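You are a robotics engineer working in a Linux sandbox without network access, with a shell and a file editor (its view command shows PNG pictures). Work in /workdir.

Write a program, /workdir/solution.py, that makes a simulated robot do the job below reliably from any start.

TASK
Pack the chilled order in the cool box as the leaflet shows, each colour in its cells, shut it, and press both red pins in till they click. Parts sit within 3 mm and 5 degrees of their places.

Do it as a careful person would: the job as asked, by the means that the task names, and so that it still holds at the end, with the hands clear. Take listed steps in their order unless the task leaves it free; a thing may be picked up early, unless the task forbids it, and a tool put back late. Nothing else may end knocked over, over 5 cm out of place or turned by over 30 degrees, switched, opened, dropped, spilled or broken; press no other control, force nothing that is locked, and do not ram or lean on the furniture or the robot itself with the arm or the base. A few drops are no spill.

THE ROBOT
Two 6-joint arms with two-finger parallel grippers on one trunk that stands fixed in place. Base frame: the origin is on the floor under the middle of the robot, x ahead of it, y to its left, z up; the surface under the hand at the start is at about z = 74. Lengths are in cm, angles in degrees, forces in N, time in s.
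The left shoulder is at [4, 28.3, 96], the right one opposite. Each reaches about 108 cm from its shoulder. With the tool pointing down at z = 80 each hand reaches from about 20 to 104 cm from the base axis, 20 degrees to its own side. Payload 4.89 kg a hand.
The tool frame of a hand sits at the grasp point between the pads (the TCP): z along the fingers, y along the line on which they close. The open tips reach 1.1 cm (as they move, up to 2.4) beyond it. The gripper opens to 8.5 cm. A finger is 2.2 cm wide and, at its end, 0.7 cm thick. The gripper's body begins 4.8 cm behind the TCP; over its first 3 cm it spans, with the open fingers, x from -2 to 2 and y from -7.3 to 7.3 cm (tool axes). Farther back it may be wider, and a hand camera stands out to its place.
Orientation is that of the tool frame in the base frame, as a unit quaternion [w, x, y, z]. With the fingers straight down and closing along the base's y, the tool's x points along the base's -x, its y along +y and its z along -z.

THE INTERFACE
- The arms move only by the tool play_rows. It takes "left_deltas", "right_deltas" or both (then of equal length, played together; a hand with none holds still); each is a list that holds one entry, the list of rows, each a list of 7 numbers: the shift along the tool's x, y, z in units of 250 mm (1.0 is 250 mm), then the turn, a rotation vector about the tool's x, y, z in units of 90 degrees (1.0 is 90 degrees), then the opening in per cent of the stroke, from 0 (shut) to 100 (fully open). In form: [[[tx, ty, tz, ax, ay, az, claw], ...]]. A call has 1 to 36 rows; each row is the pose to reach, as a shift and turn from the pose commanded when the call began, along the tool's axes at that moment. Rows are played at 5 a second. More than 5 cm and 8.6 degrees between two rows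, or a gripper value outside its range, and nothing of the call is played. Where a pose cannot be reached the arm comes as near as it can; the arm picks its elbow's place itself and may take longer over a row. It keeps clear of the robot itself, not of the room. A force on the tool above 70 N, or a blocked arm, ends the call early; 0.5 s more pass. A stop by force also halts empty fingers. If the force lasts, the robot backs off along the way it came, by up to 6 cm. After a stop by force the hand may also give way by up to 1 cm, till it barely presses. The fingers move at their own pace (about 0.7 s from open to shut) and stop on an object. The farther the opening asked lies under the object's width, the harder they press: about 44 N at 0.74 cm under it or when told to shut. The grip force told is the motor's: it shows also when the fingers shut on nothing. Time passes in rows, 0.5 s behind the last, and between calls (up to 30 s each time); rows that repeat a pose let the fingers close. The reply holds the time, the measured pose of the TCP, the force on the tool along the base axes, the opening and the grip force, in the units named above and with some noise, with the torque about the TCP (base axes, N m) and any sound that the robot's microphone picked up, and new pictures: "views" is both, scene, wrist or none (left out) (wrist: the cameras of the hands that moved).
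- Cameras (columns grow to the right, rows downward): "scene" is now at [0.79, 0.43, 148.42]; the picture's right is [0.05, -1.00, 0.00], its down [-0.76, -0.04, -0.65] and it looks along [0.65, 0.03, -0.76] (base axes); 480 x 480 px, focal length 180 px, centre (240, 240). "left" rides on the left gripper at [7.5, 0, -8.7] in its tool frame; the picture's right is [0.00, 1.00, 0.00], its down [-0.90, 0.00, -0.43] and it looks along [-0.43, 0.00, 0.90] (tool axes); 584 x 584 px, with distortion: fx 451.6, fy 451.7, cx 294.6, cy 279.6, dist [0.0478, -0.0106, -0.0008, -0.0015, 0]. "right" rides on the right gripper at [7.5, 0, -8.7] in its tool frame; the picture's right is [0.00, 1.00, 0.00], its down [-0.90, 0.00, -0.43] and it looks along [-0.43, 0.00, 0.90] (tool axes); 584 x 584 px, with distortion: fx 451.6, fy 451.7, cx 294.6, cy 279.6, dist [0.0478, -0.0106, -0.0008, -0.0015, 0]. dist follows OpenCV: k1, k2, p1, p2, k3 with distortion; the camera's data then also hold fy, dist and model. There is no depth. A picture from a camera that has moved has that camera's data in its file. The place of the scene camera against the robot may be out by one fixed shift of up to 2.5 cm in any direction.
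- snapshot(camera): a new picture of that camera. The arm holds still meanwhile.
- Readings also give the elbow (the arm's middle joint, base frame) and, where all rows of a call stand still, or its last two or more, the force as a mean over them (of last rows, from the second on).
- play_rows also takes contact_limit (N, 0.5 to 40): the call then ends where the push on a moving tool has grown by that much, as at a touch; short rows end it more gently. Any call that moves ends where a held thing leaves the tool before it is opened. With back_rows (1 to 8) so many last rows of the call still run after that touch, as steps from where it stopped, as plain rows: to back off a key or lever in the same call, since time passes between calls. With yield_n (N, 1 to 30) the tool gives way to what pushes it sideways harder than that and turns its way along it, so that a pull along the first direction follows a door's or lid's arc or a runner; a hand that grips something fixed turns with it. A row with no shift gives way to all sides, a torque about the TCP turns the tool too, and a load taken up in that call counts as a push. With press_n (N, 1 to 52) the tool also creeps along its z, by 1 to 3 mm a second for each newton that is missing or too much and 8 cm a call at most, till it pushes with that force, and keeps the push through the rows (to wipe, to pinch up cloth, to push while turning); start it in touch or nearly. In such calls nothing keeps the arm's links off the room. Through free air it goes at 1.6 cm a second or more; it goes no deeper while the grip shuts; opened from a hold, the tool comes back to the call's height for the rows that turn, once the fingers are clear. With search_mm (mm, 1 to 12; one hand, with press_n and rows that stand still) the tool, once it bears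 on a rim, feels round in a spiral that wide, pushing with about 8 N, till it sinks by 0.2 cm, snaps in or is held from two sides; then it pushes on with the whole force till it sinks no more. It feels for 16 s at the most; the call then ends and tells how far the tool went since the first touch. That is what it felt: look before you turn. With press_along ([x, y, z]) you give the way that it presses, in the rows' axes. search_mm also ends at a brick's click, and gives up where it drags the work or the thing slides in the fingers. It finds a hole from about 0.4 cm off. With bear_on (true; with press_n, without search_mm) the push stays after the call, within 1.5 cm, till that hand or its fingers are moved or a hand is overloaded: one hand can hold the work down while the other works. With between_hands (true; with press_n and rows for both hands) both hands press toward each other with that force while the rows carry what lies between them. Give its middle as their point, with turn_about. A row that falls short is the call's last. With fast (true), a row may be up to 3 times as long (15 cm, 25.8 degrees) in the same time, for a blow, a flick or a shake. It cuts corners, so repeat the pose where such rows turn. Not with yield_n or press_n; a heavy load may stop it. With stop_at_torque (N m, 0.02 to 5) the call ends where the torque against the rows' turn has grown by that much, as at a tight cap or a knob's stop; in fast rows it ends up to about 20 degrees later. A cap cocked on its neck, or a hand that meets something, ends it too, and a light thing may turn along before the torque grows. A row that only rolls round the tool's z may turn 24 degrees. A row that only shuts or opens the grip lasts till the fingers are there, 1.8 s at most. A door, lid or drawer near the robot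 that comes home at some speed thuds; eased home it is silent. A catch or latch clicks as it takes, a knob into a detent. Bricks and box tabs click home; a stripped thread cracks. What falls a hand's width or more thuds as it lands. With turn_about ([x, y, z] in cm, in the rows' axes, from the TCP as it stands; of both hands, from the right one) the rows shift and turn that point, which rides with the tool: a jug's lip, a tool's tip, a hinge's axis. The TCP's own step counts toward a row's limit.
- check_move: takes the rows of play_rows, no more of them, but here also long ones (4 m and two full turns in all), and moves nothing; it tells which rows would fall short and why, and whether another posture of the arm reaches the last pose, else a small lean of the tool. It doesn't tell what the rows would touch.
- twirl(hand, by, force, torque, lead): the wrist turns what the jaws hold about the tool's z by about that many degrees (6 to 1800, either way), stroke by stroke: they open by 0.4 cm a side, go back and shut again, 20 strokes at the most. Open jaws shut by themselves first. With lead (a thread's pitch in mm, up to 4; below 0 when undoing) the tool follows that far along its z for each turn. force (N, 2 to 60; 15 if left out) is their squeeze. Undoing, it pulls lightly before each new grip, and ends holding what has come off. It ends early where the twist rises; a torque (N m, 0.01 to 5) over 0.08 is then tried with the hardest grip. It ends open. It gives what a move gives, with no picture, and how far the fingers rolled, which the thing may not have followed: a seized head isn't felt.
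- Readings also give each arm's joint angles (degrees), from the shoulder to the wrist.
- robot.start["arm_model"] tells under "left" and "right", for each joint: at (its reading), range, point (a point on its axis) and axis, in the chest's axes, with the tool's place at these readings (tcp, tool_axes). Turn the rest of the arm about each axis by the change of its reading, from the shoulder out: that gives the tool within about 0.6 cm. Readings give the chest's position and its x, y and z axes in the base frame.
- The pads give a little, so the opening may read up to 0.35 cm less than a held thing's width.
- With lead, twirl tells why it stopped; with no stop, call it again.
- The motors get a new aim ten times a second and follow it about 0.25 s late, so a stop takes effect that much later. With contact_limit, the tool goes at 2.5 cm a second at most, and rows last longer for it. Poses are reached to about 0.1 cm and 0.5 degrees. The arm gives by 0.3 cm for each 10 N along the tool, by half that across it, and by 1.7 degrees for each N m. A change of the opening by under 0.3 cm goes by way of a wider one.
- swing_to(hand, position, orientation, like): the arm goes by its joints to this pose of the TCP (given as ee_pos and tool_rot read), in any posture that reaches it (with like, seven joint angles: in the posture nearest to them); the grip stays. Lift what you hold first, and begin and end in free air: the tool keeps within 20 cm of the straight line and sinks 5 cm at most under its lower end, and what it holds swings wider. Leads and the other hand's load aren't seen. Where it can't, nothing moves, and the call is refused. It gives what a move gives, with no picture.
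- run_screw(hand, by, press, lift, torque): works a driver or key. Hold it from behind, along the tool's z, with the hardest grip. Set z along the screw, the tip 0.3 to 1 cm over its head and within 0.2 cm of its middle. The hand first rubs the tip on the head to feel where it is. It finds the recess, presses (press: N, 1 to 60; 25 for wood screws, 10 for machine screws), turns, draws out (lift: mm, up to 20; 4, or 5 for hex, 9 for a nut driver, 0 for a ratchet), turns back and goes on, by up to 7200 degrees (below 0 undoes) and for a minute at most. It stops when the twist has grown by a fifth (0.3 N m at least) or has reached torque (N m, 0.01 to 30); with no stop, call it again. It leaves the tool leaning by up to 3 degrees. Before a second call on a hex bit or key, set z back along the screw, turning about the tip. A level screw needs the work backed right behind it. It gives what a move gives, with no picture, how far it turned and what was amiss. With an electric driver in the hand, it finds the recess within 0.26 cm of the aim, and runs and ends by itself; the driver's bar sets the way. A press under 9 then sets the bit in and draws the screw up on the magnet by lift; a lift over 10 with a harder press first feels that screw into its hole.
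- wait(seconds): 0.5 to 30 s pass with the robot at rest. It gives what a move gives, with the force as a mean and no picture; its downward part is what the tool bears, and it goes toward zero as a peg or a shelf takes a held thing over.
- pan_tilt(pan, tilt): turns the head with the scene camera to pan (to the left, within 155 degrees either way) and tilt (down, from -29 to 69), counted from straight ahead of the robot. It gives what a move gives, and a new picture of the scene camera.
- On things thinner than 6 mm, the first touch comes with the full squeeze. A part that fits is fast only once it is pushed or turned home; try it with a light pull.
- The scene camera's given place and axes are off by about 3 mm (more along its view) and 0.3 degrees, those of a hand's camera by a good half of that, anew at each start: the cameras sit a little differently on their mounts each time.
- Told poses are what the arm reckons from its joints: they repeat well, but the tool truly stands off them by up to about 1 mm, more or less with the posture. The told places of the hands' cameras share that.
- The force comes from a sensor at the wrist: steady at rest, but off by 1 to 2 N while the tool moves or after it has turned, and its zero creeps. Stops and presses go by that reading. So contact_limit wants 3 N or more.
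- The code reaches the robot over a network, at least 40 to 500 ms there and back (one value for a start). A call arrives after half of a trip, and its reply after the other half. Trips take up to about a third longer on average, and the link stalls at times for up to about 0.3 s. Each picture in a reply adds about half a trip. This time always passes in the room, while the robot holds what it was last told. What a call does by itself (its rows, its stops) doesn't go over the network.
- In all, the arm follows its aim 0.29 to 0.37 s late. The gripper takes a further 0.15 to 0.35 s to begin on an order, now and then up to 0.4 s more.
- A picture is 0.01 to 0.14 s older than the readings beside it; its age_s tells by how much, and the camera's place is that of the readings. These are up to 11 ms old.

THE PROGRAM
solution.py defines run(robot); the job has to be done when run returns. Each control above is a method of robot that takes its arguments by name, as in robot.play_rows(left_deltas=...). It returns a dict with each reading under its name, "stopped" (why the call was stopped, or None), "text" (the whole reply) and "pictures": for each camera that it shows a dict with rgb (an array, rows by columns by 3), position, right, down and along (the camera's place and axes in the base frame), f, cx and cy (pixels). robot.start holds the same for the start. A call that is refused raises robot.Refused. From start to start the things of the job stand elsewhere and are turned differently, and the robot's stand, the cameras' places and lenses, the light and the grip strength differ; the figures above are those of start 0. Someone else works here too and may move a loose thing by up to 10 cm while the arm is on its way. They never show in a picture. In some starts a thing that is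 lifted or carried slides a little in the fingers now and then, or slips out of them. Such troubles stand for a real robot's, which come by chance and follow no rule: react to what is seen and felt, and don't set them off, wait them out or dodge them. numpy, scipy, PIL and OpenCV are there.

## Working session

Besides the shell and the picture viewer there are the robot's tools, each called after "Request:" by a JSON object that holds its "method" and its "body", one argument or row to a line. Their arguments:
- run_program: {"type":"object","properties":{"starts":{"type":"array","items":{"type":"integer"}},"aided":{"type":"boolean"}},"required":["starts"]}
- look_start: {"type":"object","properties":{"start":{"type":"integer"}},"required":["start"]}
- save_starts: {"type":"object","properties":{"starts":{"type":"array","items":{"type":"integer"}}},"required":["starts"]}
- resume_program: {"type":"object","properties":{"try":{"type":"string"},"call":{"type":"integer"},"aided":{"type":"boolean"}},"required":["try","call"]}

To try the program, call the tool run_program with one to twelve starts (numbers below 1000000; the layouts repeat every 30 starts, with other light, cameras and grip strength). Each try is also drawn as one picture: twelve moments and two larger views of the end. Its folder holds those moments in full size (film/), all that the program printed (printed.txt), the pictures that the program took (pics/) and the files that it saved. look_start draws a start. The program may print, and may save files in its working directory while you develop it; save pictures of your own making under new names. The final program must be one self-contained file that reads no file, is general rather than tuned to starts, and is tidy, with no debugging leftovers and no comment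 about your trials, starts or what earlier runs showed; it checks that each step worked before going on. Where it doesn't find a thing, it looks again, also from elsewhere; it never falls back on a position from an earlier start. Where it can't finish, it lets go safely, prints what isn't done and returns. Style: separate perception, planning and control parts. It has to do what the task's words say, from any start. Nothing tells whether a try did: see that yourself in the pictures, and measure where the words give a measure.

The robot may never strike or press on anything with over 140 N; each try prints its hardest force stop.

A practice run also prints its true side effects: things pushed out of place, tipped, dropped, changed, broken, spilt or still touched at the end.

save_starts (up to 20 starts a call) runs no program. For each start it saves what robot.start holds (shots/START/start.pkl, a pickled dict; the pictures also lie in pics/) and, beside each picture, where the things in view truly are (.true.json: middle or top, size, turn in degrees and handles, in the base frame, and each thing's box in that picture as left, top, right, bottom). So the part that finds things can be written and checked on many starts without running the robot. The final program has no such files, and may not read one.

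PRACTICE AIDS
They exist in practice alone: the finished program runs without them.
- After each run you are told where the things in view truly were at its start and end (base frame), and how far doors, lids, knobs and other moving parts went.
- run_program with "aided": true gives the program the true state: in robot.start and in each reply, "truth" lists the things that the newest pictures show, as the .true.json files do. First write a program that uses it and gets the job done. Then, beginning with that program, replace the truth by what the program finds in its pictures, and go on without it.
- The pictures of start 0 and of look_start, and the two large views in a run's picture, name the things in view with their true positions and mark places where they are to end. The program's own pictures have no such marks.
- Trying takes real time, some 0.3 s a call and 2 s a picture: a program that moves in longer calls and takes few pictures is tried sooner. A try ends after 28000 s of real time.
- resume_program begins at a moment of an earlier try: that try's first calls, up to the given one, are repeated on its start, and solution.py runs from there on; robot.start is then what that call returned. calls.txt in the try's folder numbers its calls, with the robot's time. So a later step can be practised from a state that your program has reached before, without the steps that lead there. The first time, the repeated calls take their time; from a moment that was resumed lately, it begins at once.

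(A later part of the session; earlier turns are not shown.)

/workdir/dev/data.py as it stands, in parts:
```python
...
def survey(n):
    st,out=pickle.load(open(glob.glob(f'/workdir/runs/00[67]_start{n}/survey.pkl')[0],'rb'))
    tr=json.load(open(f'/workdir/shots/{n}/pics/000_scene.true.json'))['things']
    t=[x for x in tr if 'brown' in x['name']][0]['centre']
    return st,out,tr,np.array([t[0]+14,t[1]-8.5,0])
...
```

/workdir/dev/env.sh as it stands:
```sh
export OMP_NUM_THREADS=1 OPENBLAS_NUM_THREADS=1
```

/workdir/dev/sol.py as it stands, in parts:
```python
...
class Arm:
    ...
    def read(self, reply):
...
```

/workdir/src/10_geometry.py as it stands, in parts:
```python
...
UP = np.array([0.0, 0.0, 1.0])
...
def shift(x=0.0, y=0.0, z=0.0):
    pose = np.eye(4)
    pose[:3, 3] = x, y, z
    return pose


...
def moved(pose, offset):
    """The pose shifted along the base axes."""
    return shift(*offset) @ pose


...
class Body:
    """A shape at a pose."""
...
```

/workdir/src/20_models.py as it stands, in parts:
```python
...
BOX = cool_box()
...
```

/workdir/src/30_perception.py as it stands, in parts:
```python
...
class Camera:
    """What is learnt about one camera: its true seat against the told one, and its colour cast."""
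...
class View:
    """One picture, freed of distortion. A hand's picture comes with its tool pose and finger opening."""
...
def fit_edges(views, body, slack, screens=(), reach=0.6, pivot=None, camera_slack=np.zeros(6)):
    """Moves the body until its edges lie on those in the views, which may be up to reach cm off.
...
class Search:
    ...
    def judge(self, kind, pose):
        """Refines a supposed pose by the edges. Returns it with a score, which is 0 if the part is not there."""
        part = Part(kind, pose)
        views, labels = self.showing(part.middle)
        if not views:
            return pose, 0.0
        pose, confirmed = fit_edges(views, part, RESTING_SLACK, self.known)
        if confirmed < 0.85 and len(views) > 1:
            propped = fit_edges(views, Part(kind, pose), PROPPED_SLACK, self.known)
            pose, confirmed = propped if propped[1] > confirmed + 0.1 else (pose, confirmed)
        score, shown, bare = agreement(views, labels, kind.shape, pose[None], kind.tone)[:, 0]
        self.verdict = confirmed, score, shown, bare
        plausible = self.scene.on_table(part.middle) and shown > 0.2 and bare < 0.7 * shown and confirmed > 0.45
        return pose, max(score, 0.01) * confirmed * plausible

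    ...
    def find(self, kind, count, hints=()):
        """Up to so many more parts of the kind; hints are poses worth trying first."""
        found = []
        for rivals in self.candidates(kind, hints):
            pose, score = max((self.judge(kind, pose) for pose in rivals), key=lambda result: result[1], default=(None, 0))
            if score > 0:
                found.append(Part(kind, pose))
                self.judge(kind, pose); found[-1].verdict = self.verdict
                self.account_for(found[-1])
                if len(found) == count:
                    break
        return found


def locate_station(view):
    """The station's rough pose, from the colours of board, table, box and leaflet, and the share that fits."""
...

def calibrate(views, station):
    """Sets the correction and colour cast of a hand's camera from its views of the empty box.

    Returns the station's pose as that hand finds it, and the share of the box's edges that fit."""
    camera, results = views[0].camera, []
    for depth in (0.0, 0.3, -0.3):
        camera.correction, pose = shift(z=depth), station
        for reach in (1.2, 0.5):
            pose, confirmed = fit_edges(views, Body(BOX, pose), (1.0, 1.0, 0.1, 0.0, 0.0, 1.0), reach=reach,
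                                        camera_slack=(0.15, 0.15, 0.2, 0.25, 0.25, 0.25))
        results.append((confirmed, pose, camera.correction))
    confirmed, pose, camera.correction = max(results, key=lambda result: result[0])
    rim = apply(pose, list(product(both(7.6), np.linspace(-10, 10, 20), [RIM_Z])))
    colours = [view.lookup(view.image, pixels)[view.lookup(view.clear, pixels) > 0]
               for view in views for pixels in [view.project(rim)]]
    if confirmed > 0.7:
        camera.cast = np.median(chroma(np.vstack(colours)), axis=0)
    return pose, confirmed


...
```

```bash
cd /workdir && cat src/50_control.py build.py dev/t_plan.py dev/data.py dev/mock.py dev/survey.py dev/viz.py; ls dev runs
```

```text
# ======================================================================================
# Control: one arm with its gripper and camera
# ======================================================================================


class Dropped(Trouble):
    """The part has left the fingers."""


class Arm:
    """Moves one arm and keeps its latest readings."""

    def __init__(self, robot, side):
        self.robot, self.side = robot, side
        self.opening = STROKE
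        self.load = None
        self.read(robot.start)
        self.camera = Camera(robot.start["pictures"][side], self.tool)

    def read(self, reply):
        w, x, y, z = reply[f"{self.side}_tool_rot"]
        self.tool = shift(*reply[f"{self.side}_ee_pos"])
        self.tool[:3, :3] = Rotation.from_quat([x, y, z, w]).as_matrix()
        self.joints = np.delete(reply[f"{self.side}_joint angles"], 2)
        self.force = np.array(reply[f"{self.side}_contact_force"])
        self.width = reply[f"{self.side}_grip_width"]
        self.squeeze = reply[f"{self.side}_grasp_force"]
        self.reply = reply

    def play(self, poses, rest=1, look=False, **options):
        """Plays the tool poses, then rests for some rows. Returns why the robot stopped early, if it did."""
        poses = list(poses) + [poses[-1]] * rest
        while poses:
            batch, poses = (poses, []) if len(poses) <= 22 else (poses[:20], poses[20:])
            steps = [step_of(inverse(self.tool) @ pose) for pose in batch]
            rows = [[*map(float, step[:3] / 25), *map(float, step[3:] / (np.pi / 2)), 100 * self.opening / STROKE]
                    for step in steps]
            if look and not poses:
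                options["views"] = "wrist"
            self.read(self.robot.play_rows(**{f"{self.side}_deltas": [rows]}, **options))
            if self.reply["stopped"]:
                return self.reply["stopped"]
        return None

    def follow(self, poses, look=False):
        """Plays poses through free air; anything in the way is trouble."""
        stopped = self.play(poses, rest=2 if look else 1, look=look)
        if stopped:
            raise Trouble(f"the {self.side} arm was stopped: {stopped}")
        if np.linalg.norm(self.tool[:3, 3] - poses[-1][:3, 3]) > 1.0:
            raise Trouble(f"the {self.side} arm fell short")

    def view(self):
        """The picture that came with the last move, or else a new one."""
        pictures = self.reply.get("pictures") or {}
        if self.side not in pictures:
            pictures = self.robot.snapshot(camera=self.side)["pictures"]
        return View(pictures[self.side], self.camera, self.width)


import glob,sys
s=''.join(open(f).read() for f in sorted(glob.glob('/workdir/src/*.py')))
open('/workdir/dev/sol.py','w').write(s)
for extra in sys.argv[1:]: s+='\n\n'+open(f'/workdir/dev/{extra}.py').read()
open('/workdir/solution.py','w').write(s)
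from viz import *; from data import *; import time
def describe(sc,m):
    T=m.part.pose@S.inverse(m.load.in_hand); U=m.target@S.inverse(m.load.in_hand)
    return f"{m.part.kind.name[:4]}{'' if m.part.tilt<20 else '_'}{m.side[0].upper()}{m.part.kind.grips.index(m.load.grip)}:{S.angle_between(T[:3,2],-S.UP):.0f}/{S.angle_between(U[:3,2],-S.UP):.0f}{'' if m.place is not None else '>>'+('up' if m.target[2,2]>.9 else 'lie')}"
def simulate(sc,tag):
    P=S.Planner(sc); log=[]; t=time.time(); nm=0
    for kind,goals in S.LEAFLET:
        k=0
        while sc.open_places(kind):
            k+=1
            try:
                if k>12: raise S.Trouble('loop')
                m=P.next_move(kind)
                o=S.arm_balls(S.opposite(m.side),S.PARKED[S.opposite(m.side)]); w=m.load.grip.width
                a=P.way_out(m.side,m.part.pose@S.inverse(m.load.in_hand),w,m.load,m.part)[1]; b=P.way_out(m.side,m.target@S.inverse(m.load.in_hand),w,m.load,m.part)[1]
                P.route(m.side,S.arm_joints(m.side,a),S.arm_joints(m.side,b),w,o,m.load,m.part)
            except S.Trouble as e:
                log.append(f'!!{e}')
                for g,pose in sc.open_places(kind).items():
                    p=[p for p in sc.parts if p.kind is kind and not p.packed][0]; log.append(f'{sc.local([p.middle])[0]} {p.pose[:3,2]}'); p.pose=pose; p.place=g
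                break
            nm+=1
            if P.cost>5.5 or m.place is None: log.append(describe(sc,m)+'(%.1f)'%P.cost)
            m.part.pose=m.target; m.part.place=m.place
    print(tag,sc.station[:2,3].round(),nm,'t%.0f'%(time.time()-t),*log,flush=True)
if __name__=='__main__':
    for n in map(int,sys.argv[1:]): simulate(layout(n),n)
import sys,glob,pickle,json; sys.path.insert(0,'/workdir/dev')
import numpy as np
def survey(n):
    st,out=pickle.load(open(glob.glob(f'/workdir/runs/00[67]_start{n}/survey.pkl')[0],'rb'))
    tr=json.load(open(f'/workdir/shots/{n}/pics/000_scene.true.json'))['things']
    t=[x for x in tr if 'brown' in x['name']][0]['centre']
    return st,out,tr,np.array([t[0]+14,t[1]-8.5,0])
import sol as S
KIND={'carrot':S.CARROT,'kale':S.KALE,'beet':S.BEET,'temper':S.LOGGER,'ice':S.ICE,'brown':S.BROWN,'yellow':S.YELLOW,'cool box lid':S.LID}
def kind_of(t): return next(k for n,k in KIND.items() if t['name'].startswith(n))
def calibrated(n):
    st,out,tr,c=survey(n); V=[]; poses=[]
    for side in S.SIDES:
        cam=S.Camera(); W=[(o['tag'],S.View(o['pic'],cam,o['tool'],o['width'])) for o in out if o['side']==side]
        pose,q=S.calibrate([v for t,v in W if t=='box'],S.shift(*c)); assert q>.8,(n,q)
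        poses.append(pose)
        for t,v in W: v.tag=t; v.side=side; V.append(v)
    return st,V,tr,S.Scene(poses[0]@S.twist(S.step_of(S.inverse(poses[0])@poses[1])/2))
def balance(V,sc):
    for side in S.SIDES:
        W=[v for v in V if v.side==side and v.tag=='box']; P=S.apply(sc.station,[(x,y,S.RIM_Z) for x in(-7.6,7.6) for y in np.linspace(-10,10,20)])
        W[0].camera.cast=np.median(np.vstack([S.chroma(v.lookup(v.image,v.project(P)))[v.lookup(v.clear,v.project(P))>0] for v in W]),0)
def layout(n):
    station,L=pickle.load(open(f'/workdir/dev/layout{n}.pkl','rb')); sc=S.Scene(station); K={k.name:k for k,_ in S.LEAFLET}
    sc.parts=[S.Part(K[k],p) for k,p in L]; return sc
"""Kinematic mock robot (no pictures) for offline tests of planning."""
import sys; sys.path.insert(0,'/workdir/dev')
import numpy as np, pickle, copy
from scipy.spatial.transform import Rotation as Rot
import sol as S
class Mock:
    def __init__(s,n):
        s.start=pickle.load(open(f'/workdir/shots/{n}/start.pkl','rb'))
        import json,glob
        tr={}
        s.start['truth']=json.load(open(f'/workdir/shots/{n}/pics/000_scene.true.json'))['things']
        s.r=copy.copy(s.start); s.rows=0; s.calls=0
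    def play_rows(s,**k):
        s.calls+=1
        for side in('left','right'):
            if side+'_deltas' in k:
                w,x,y,z=s.r[side+'_tool_rot']; T=S.shift(*s.r[side+'_ee_pos']); T[:3,:3]=Rot.from_quat([x,y,z,w]).as_matrix()
                rows=k[side+'_deltas'][0]; s.rows+=len(rows); r=np.array(rows[-1])
                T=T@S.twist(np.r_[r[:3]*25,r[3:6]*np.pi/2]); q=Rot.from_matrix(T[:3,:3]).as_quat()
                s.r=copy.copy(s.r); s.r[side+'_ee_pos']=T[:3,3]; s.r[side+'_tool_rot']=np.roll(q,1); s.r[side+'_joint angles']=np.insert(S.arm_joints(side,T),2,0)
        s.r['stopped']=None
        return s.r
import pickle,time
BOXV={'left':[((0,0,82),28,0,-10),((0,0,82),27,-70,0),((0,0,82),27,-140,0),((0,0,82),28,70,0)],
      'right':[((0,-5,82),28,30,0),((0,-5,82),27,100,0),((0,-5,82),28,-40,0),((0,-5,82),28,160,0)]}
SURV={'left':[((-27,8,74),42,0,0),((-24,36,74),42,0,0),((-4,32,75),42,0,0),((-10,28,75),42,-80,0),((-28,14,75),42,-80,0)],
      'right':[((-28,-14,74),42,0,0),((-26,-42,74),42,-10,0),((-8,-26,75),42,0,0),((-4,-46,75),42,-20,0),((12,-36,75),40,-10,10),((4,-32,75),42,80,0),((-20,-28,75),42,80,0),((-4,-42,75),42,-80,0)]}
def run(robot):
    t=[x for x in robot.start['truth'] if 'brown' in x['name']][0]['centre']
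    scene=Scene(shift(t[0]+14,t[1]-8.5,0)); P=Planner(scene)
    arms={s:Arm(robot,s) for s in SIDES}
    out=[]
    def go(a,q,look=False):
        o=arms[opposite(a.side)]
        a.follow(P.route(a.side,a.joints,q,STROKE,arm_balls(o.side,o.joints)),look)
    t0=time.time()
    go(arms['right'],PARKED['right'])
    for s in('left','right'):
        a=arms[s]
        for tag,L in(('box',BOXV),('surv',SURV)):
          for tg,d,h,l in L[s]:
            T=P.viewpoint(s,a.camera.mount,apply(scene.station,[tg])[0],d,h,l)
            if T is None: print('no view',s,tg,h); continue
            go(a,arm_joints(s,T),True); v=a.view()
            out.append(dict(tag=tag,side=s,pic=v.picture,tool=a.tool,width=a.width,want=T))
        go(a,PARKED[s])
    pickle.dump((robot.start,out),open('survey.pkl','wb'))
    print('wall',round(time.time()-t0),'cpu',round(time.process_time()),'start',round(t0)%100000)
import sys; sys.path.insert(0,'/workdir/dev')
import numpy as np, cv2, sol as S
from geo import save
np.set_printoptions(precision=2,suppress=True,linewidth=170)
def overlay(v,bodies,screens=(),sc=1,crop=None,mask=True,gamma=.7):
    im=(255*(v.image.clip(0,255)/255.)**gamma).astype(np.uint8)
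    if sc!=1: im=cv2.resize(im,None,fx=sc,fy=sc,interpolation=cv2.INTER_CUBIC if sc>1 else cv2.INTER_AREA)
    if mask:
        cs,_=cv2.findContours(v.clear,cv2.RETR_LIST,cv2.CHAIN_APPROX_SIMPLE); cv2.drawContours(im,[((c+.5)*sc).astype(np.int32) for c in cs],-1,(0,255,255),1)
    U=[]
    for b in bodies:
        p,_,_=S.visible_edges(v,b,[s for s in screens if s is not b]); uv=v.project(S.apply(b.pose,p)); U.append(uv)
        for u,w in (uv+.5)*sc-.5: cv2.circle(im,(int(round(u)),int(round(w))),1 if sc>1.4 else 0,(255,0,255),-1)
    if crop:
        c=v.project(bodies[0].middle)*sc; im=cv2.getRectSubPix(im,(crop,crop),(float(c[0]),float(c[1])))
    return im[::-1,::-1].copy() if v.tool is not None else im
COL=dict(white=(255,255,255),mat=(30,40,110),wood=(220,190,140),brown=(130,80,30),ice=(0,170,255),yellow=(230,230,0),orange=(255,120,0),red=(255,0,0),green=(0,170,0),purple=(170,0,170),dark=(0,0,0),hole=(0,0,0),unseen=(110,110,110))
def lab(l,sc=1): 
    im=np.array([COL[t] for t in S.TONES],np.uint8)[l][::-1,::-1]
    return cv2.resize(im,None,fx=sc,fy=sc,interpolation=cv2.INTER_NEAREST)
dev:
base.py
data.py
env.sh
geo.py
kin0.py
layout0.pkl
layout1.pkl
layout10.pkl
layout11.pkl
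layout12.pkl
layout13.pkl
layout14.pkl
layout15.pkl
layout16.pkl
layout17.pkl
layout18.pkl
layout19.pkl
layout2.pkl
layout3.pkl
layout4.pkl
layout5.pkl
layout6.pkl
layout7.pkl
layout8.pkl
layout9.pkl
m_box.py
m_box2.py
m_it.py
m_lid.py
m_rev.py
m_room.py
m_room2.py
meas.py
mock.py
mont.py
sol.py
survey.py
t_cal.py
t_col.py
t_find.py
t_loc.py
t_plan.py
t_survey.py
viz.py

runs:
002_start1
003_start0
004_start0
005_start0
006_start0
006_start1
006_start10
006_start11
006_start2
006_start3
006_start4
006_start5
006_start6
006_start7
006_start8
006_start9
007_start12
007_start13
007_start14
007_start15
007_start16
007_start17
007_start18
007_start19
```

View /workdir/start0/pics/000_scene.png

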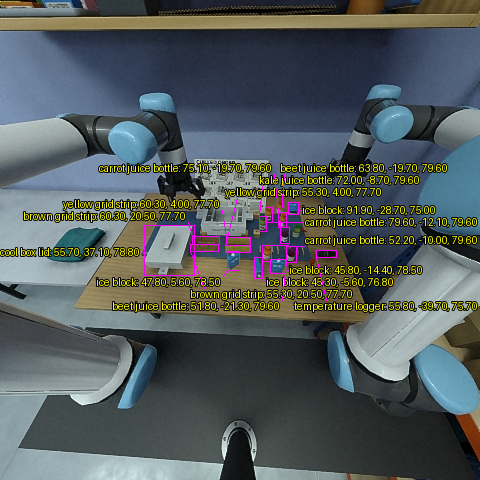

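```bash
cd /workdir && . dev/env.sh && python3 - <<'E'
import re
p='src/30_perception.py'; s=open(p).read()
s=s.replace("        self.verdict = confirmed, score, shown, bare\n","").replace("                self.judge(kind, pose); found[-1].verdict = self.verdict\n","")
open(p,'w').write(s)
E
python3 build.py; cat > dev/t_loc.py <<'E'
from viz import *; from data import *; import time
rng=np.random.default_rng(1)
for n in range(20):
    st,out,tr,c=survey(n); t=time.time()
    pose,share=S.locate_station(S.View(st['pictures']['scene'],S.Camera())); t=time.time()-t
    o=[o for o in out if o['side']=='left'][0]; v=S.View(o['pic'],S.Camera(),o['tool'],o['width'])
    res=[]
    for k in range(3):
        p0=pose if k==0 else S.shift(*c)@S.shift(*rng.uniform(-2.8,2.8,2))
        p,q=S.fit_edges([v],S.Body(S.BOX,p0),(3,3,0,0,0,1),reach=4.5)
        res.append('%.1f/%.2f'%(np.linalg.norm(p[:3,3]-c),q))
    print(n,(pose[:2,3]-c[:2]).round(1),'%.2f t%.1f'%(share,t),*res)
E
python3 dev/t_loc.py
```

```text
0 [0.2 0.5] 0.70 t0.2 0.3/0.48 0.3/0.46 0.3/0.48
1 [1.7 1. ] 0.69 t0.2 0.1/0.95 0.1/0.96 1.0/0.62
2 [1.7 1. ] 0.66 t0.2 0.2/0.96 0.2/0.96 0.2/0.96
3 [-0.8  1. ] 0.66 t0.1 0.1/0.43 0.2/0.52 0.1/0.54
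4 [ 0.7 -0.5] 0.70 t0.1 0.2/0.97 0.2/0.97 0.2/0.97
5 [1.2 1.5] 0.65 t0.1 2.1/0.43 0.1/0.52 0.3/0.52
6 [0.7 1. ] 0.68 t0.2 0.0/0.96 0.0/0.96 0.0/0.96
7 [2.2 0. ] 0.69 t0.1 0.2/0.97 0.2/0.97 0.2/0.97
8 [-0.3  0.5] 0.68 t0.1 0.1/0.79 0.1/0.80 0.1/0.79
9 [0.2 1. ] 0.67 t0.1 0.1/0.53 0.2/0.52 0.1/0.54
10 [1.2 0.5] 0.68 t0.2 0.3/0.97 0.3/0.97 0.3/0.97
11 [0.7 1. ] 0.67 t0.1 0.3/0.96 0.3/0.97 0.3/0.96
12 [0.2 0.5] 0.69 t0.1 0.3/0.96 2.2/0.52 0.3/0.96
13 [0.7 0. ] 0.66 t0.1 0.2/0.67 0.2/0.67 0.2/0.68
14 [-0.3  0.5] 0.70 t0.2 0.2/0.95 0.2/0.95 0.2/0.95
15 [-0.8  0.5] 0.67 t0.1 0.2/0.96 0.2/0.96 0.9/0.63
16 [2.2 0. ] 0.68 t0.1 1.2/0.57 0.1/0.95 0.1/0.95
17 [1.7 0. ] 0.69 t0.2 0.2/0.94 0.2/0.94 1.9/0.55
18 [ 1.7 -0.5] 0.68 t0.1 0.3/0.80 0.3/0.80 0.3/0.80
19 [1.2 0. ] 0.68 t0.2 0.2/0.97 5.0/0.52 0.2/0.97
```

```bash
cd /workdir && ls runs/005_start0 runs/005_start0/pics | head -30; head -c 1500 runs/005_start0/calls.txt; echo; head -c 2500 runs/005_start0/printed.txt
```

```text
runs/005_start0:
calls.txt
film
film.png
pics
printed.txt
shots.pkl
solution.py

runs/005_start0/pics:
000_left.json
000_left.png
000_right.json
000_right.png
000_scene.json
000_scene.png
001_scene.json
001_scene.png
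002_scene.json
002_scene.png
003_scene.json
003_scene.png
004_scene.json
004_scene.png
005_scene.json
005_scene.png
010_left.json
010_left.png
013_left.json
013_left.png
1 1.7 s pan_tilt
2 3.4 s pan_tilt
3 5.2 s pan_tilt
4 6.9 s pan_tilt
5 8.7 s pan_tilt
6 11.3 s play_rows
7 16.1 s play_rows
8 19.7 s play_rows
9 20.0 s snapshot
10 22.5 s play_rows
11 22.7 s snapshot
12 27.5 s play_rows
13 29.5 s play_rows
14 29.7 s snapshot
15 33.5 s play_rows
16 33.7 s snapshot
17 38.6 s play_rows
18 40.5 s play_rows
19 40.7 s snapshot
20 43.6 s play_rows
21 43.8 s snapshot
22 45.6 s play_rows
23 45.8 s snapshot
24 48.9 s play_rows
25 50.8 s play_rows
26 52.2 s play_rows
27 55.4 s play_rows
28 56.6 s wait
29 58.2 s play_rows
30 59.3 s play_rows
31 61.3 s play_rows
32 62.6 s play_rows
33 65.0 s play_rows
34 66.2 s wait
35 67.6 s play_rows
36 69.3 s play_rows
37 71.3 s play_rows
38 72.7 s play_rows
39 74.7 s play_rows
40 75.8 s wait
41 77.0 s play_rows
42 78.8 s play_rows
43 80.8 s play_rows
44 82.1 s play_rows
45 84.2 s play_rows
46 85.3 s wait
47 86.5 s play_rows
48 88.2 s play_rows
49 91.2 s play_rows
50 93.0 s play_rows
51 95.0 s play_rows
52 96.2 s wait
53 98.0 s play_rows
54 100.2 s play_rows
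55 101.9 s play_rows
56 103.9 s play_rows
57 105.1 s wait
58 106.8 s play_rows
59 108.6 s play_rows
60 110.0 s play_rows
61 111.8 s play_rows
62 113.0 s wait
63 114.7 s play_rows
64 114.9 s check_move

100 stopped in row 13 (left hand): the force on the tool changed by as much as was asked; the commanded pose now lies on the row's line, as far along as the tool got 8.51 [42.06, 21.95, 75.06] [0.4, -1.1, 1.3] [42.05, 21.95, 75.07] [0.1, -0.8, 1.3]
66 stopped in row 9 (left hand): the force on the tool changed by as much as was asked; the commanded pose now lies on the row's line, as far along as the tool got 5.64 [42.05, 21.96, 75.96] [0.4, -1.1, 0.5] [42.05, 21.96, 75.96] [0.7, -0.8, 0.2]
28 stopped in row 7 (left hand): the force on the tool changed by as much as was asked; the commanded pose now lies on the row's line, as far along as the tool got 2.44 [42.0, 21.99, 76.38] [-0.1, 0.1, 1.4] [41.99, 21.99, 76.38] [-0.4, 0.3, 0.9]
0 stopped in row 7 (left hand): the force on the tool changed by as much as was asked; the commanded pose now lies on the row's line, as far along as the tool got 0.0 [42.02, 21.99, 76.39] [0.9, 0.2, 0.2] [42.03, 21.99, 76.39] [0.5, 0.3, -0.4]
t: 84.2
left_ee_pos: [42.02, 21.99, 76.39]
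left_tool_rot: [-0.001, 0.002, 1.0, -0.001]
left_contact_force: [0.9, 0.2, 0.2]
left_ft_torque: [-0.04, 0.11, -0.01]
left_grip_width: 0.0
left_grasp_force: 32.5
left_joint angles: [10.1, 17.9, 0.0, 138.1, 156.0, 89.9, 9.9]
left_elbow: [18.79, 39.02, 136.41]
right_ee_pos: [42.0, -21.98, 108.06]
right_tool_rot: [0.001, -0.001, 1.0, -0.001]
right_contact_force: [0.3, -0.3, -0.3]
right_ft_torque: [0.03, 0.05, -0.01]
right_grip_width: 8.51
right_grasp_force: 0.0
right_joint angles: [10.2, -13.5, 0.0, 110.9, 97.5, 90.1, 10.1]
right_elbow: [-3.9, -43.11, 137.29]
left joints allow a turn about the tool's z of: [180.0, -160.0]
chest position: [0.0, -0.0, 96.02]
chest axes: [[1.0, 0.0, 0.0], [0.0, 1.0, 0.0], [0.0, 0.0, 1.0]]
head pan, tilt: [0.0, 44.9]
stopped in row 7 (left hand): the force on the tool changed by as much as was asked; the commanded pose now lies on the row's line, as far along as the tool got
mat stopped in row 7 (left hand): the force on the tool changed by as much as was asked; the commanded pose now lies on the row's line, as far along as the tool got [79.0, 33.95, 77.56] [-0.2, -0.4, 0.5] [79.0, 33.95, 77.56] [-0.2, -0.2, 0.4]
floor stopped in row 7 (left hand): the force on the tool changed by as much as was asked; the commanded pose now lies on the row's line, as far along as the tool got [74.3, 11.98, 79.17] [-0.1, 0.4, 0.9] [74.3, 11.98, 79.17] [0.0, 0.5, -0.1]
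ear stopped in row 5 (left hand): the force on the tool changed by as m
```

```bash
cd /workdir && . dev/env.sh && python3 - <<'E'
p='src/30_perception.py'; s=open(p).read()
s=s.replace('''def calibrate(views, station):''','''def locate_box(view, station):
    """The station's pose from one close view of the box, given a rough one, and the share of edges that fit."""
    pose, confirmed = max((fit_edges([view], Body(BOX, station @ shift(x, y)), (2.0, 2.0, 0.5, 0.0, 0.0, 1.0), reach=2.0)
                           for x, y in product((-2.0, 0.0, 2.0), repeat=2)), key=lambda result: result[1])
    return moved(pose, -pose[2, 3] * UP), confirmed


def calibrate(views, station):''')
open(p,'w').write(s)
E
python3 build.py; cat > dev/t_loc.py <<'E'
from viz import *; from data import *; import time
rng=np.random.default_rng(1)
for n in range(20):
    st,out,tr,c=survey(n)
    o=[o for o in out if o['side']=='left'][0]; v=S.View(o['pic'],S.Camera(),o['tool'],o['width'])
    res=[]; t=time.time()
    for k in range(3):
        p,q=S.locate_box(v,S.shift(*c)@S.shift(*rng.uniform(-3.5,3.5,2)))
        res.append('%.1f/%.2f'%(np.linalg.norm(p[:3,3]-c),q))
    print(n,'t%.1f'%((time.time()-t)/3),*res,end=' | ' if n%2==0 else '\n')
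E
python3 dev/t_loc.py
```

```text
0 t0.7 0.4/0.96 0.4/0.96 0.4/0.96 | 1 t0.7 0.1/0.98 0.1/0.98 0.1/0.98
2 t0.6 0.2/0.96 0.2/0.96 0.2/0.97 | 3 t0.7 0.2/0.95 0.2/0.95 0.2/0.95
4 t0.6 0.8/0.65 0.2/0.98 0.2/0.98 | 5 t0.6 0.1/0.97 0.1/0.97 0.1/0.97
6 t0.6 0.0/0.96 0.0/0.96 0.0/0.96 | 7 t0.6 0.2/0.98 0.2/0.98 0.2/0.98
8 t0.7 0.9/0.64 0.1/0.97 0.1/0.97 | 9 t0.6 0.2/0.98 0.2/0.97 0.2/0.97
10 t0.6 0.3/0.97 0.3/0.97 0.3/0.97 | 11 t0.6 0.3/0.98 0.3/0.98 0.3/0.98
12 t0.7 0.3/0.97 0.3/0.97 0.3/0.97 | 13 t0.8 0.2/0.96 0.2/0.96 0.2/0.96
14 t0.7 0.2/0.99 0.2/0.99 0.2/0.99 | 15 t0.7 0.2/0.97 0.2/0.97 0.2/0.97
16 t0.7 0.1/0.95 0.1/0.95 0.1/0.95 | 17 t0.6 0.2/0.97 0.2/0.97 0.2/0.97
18 t0.7 1.6/0.50 0.3/0.98 0.3/0.98 | 19 t0.7 0.2/0.97 0.2/0.97 0.2/0.97
```

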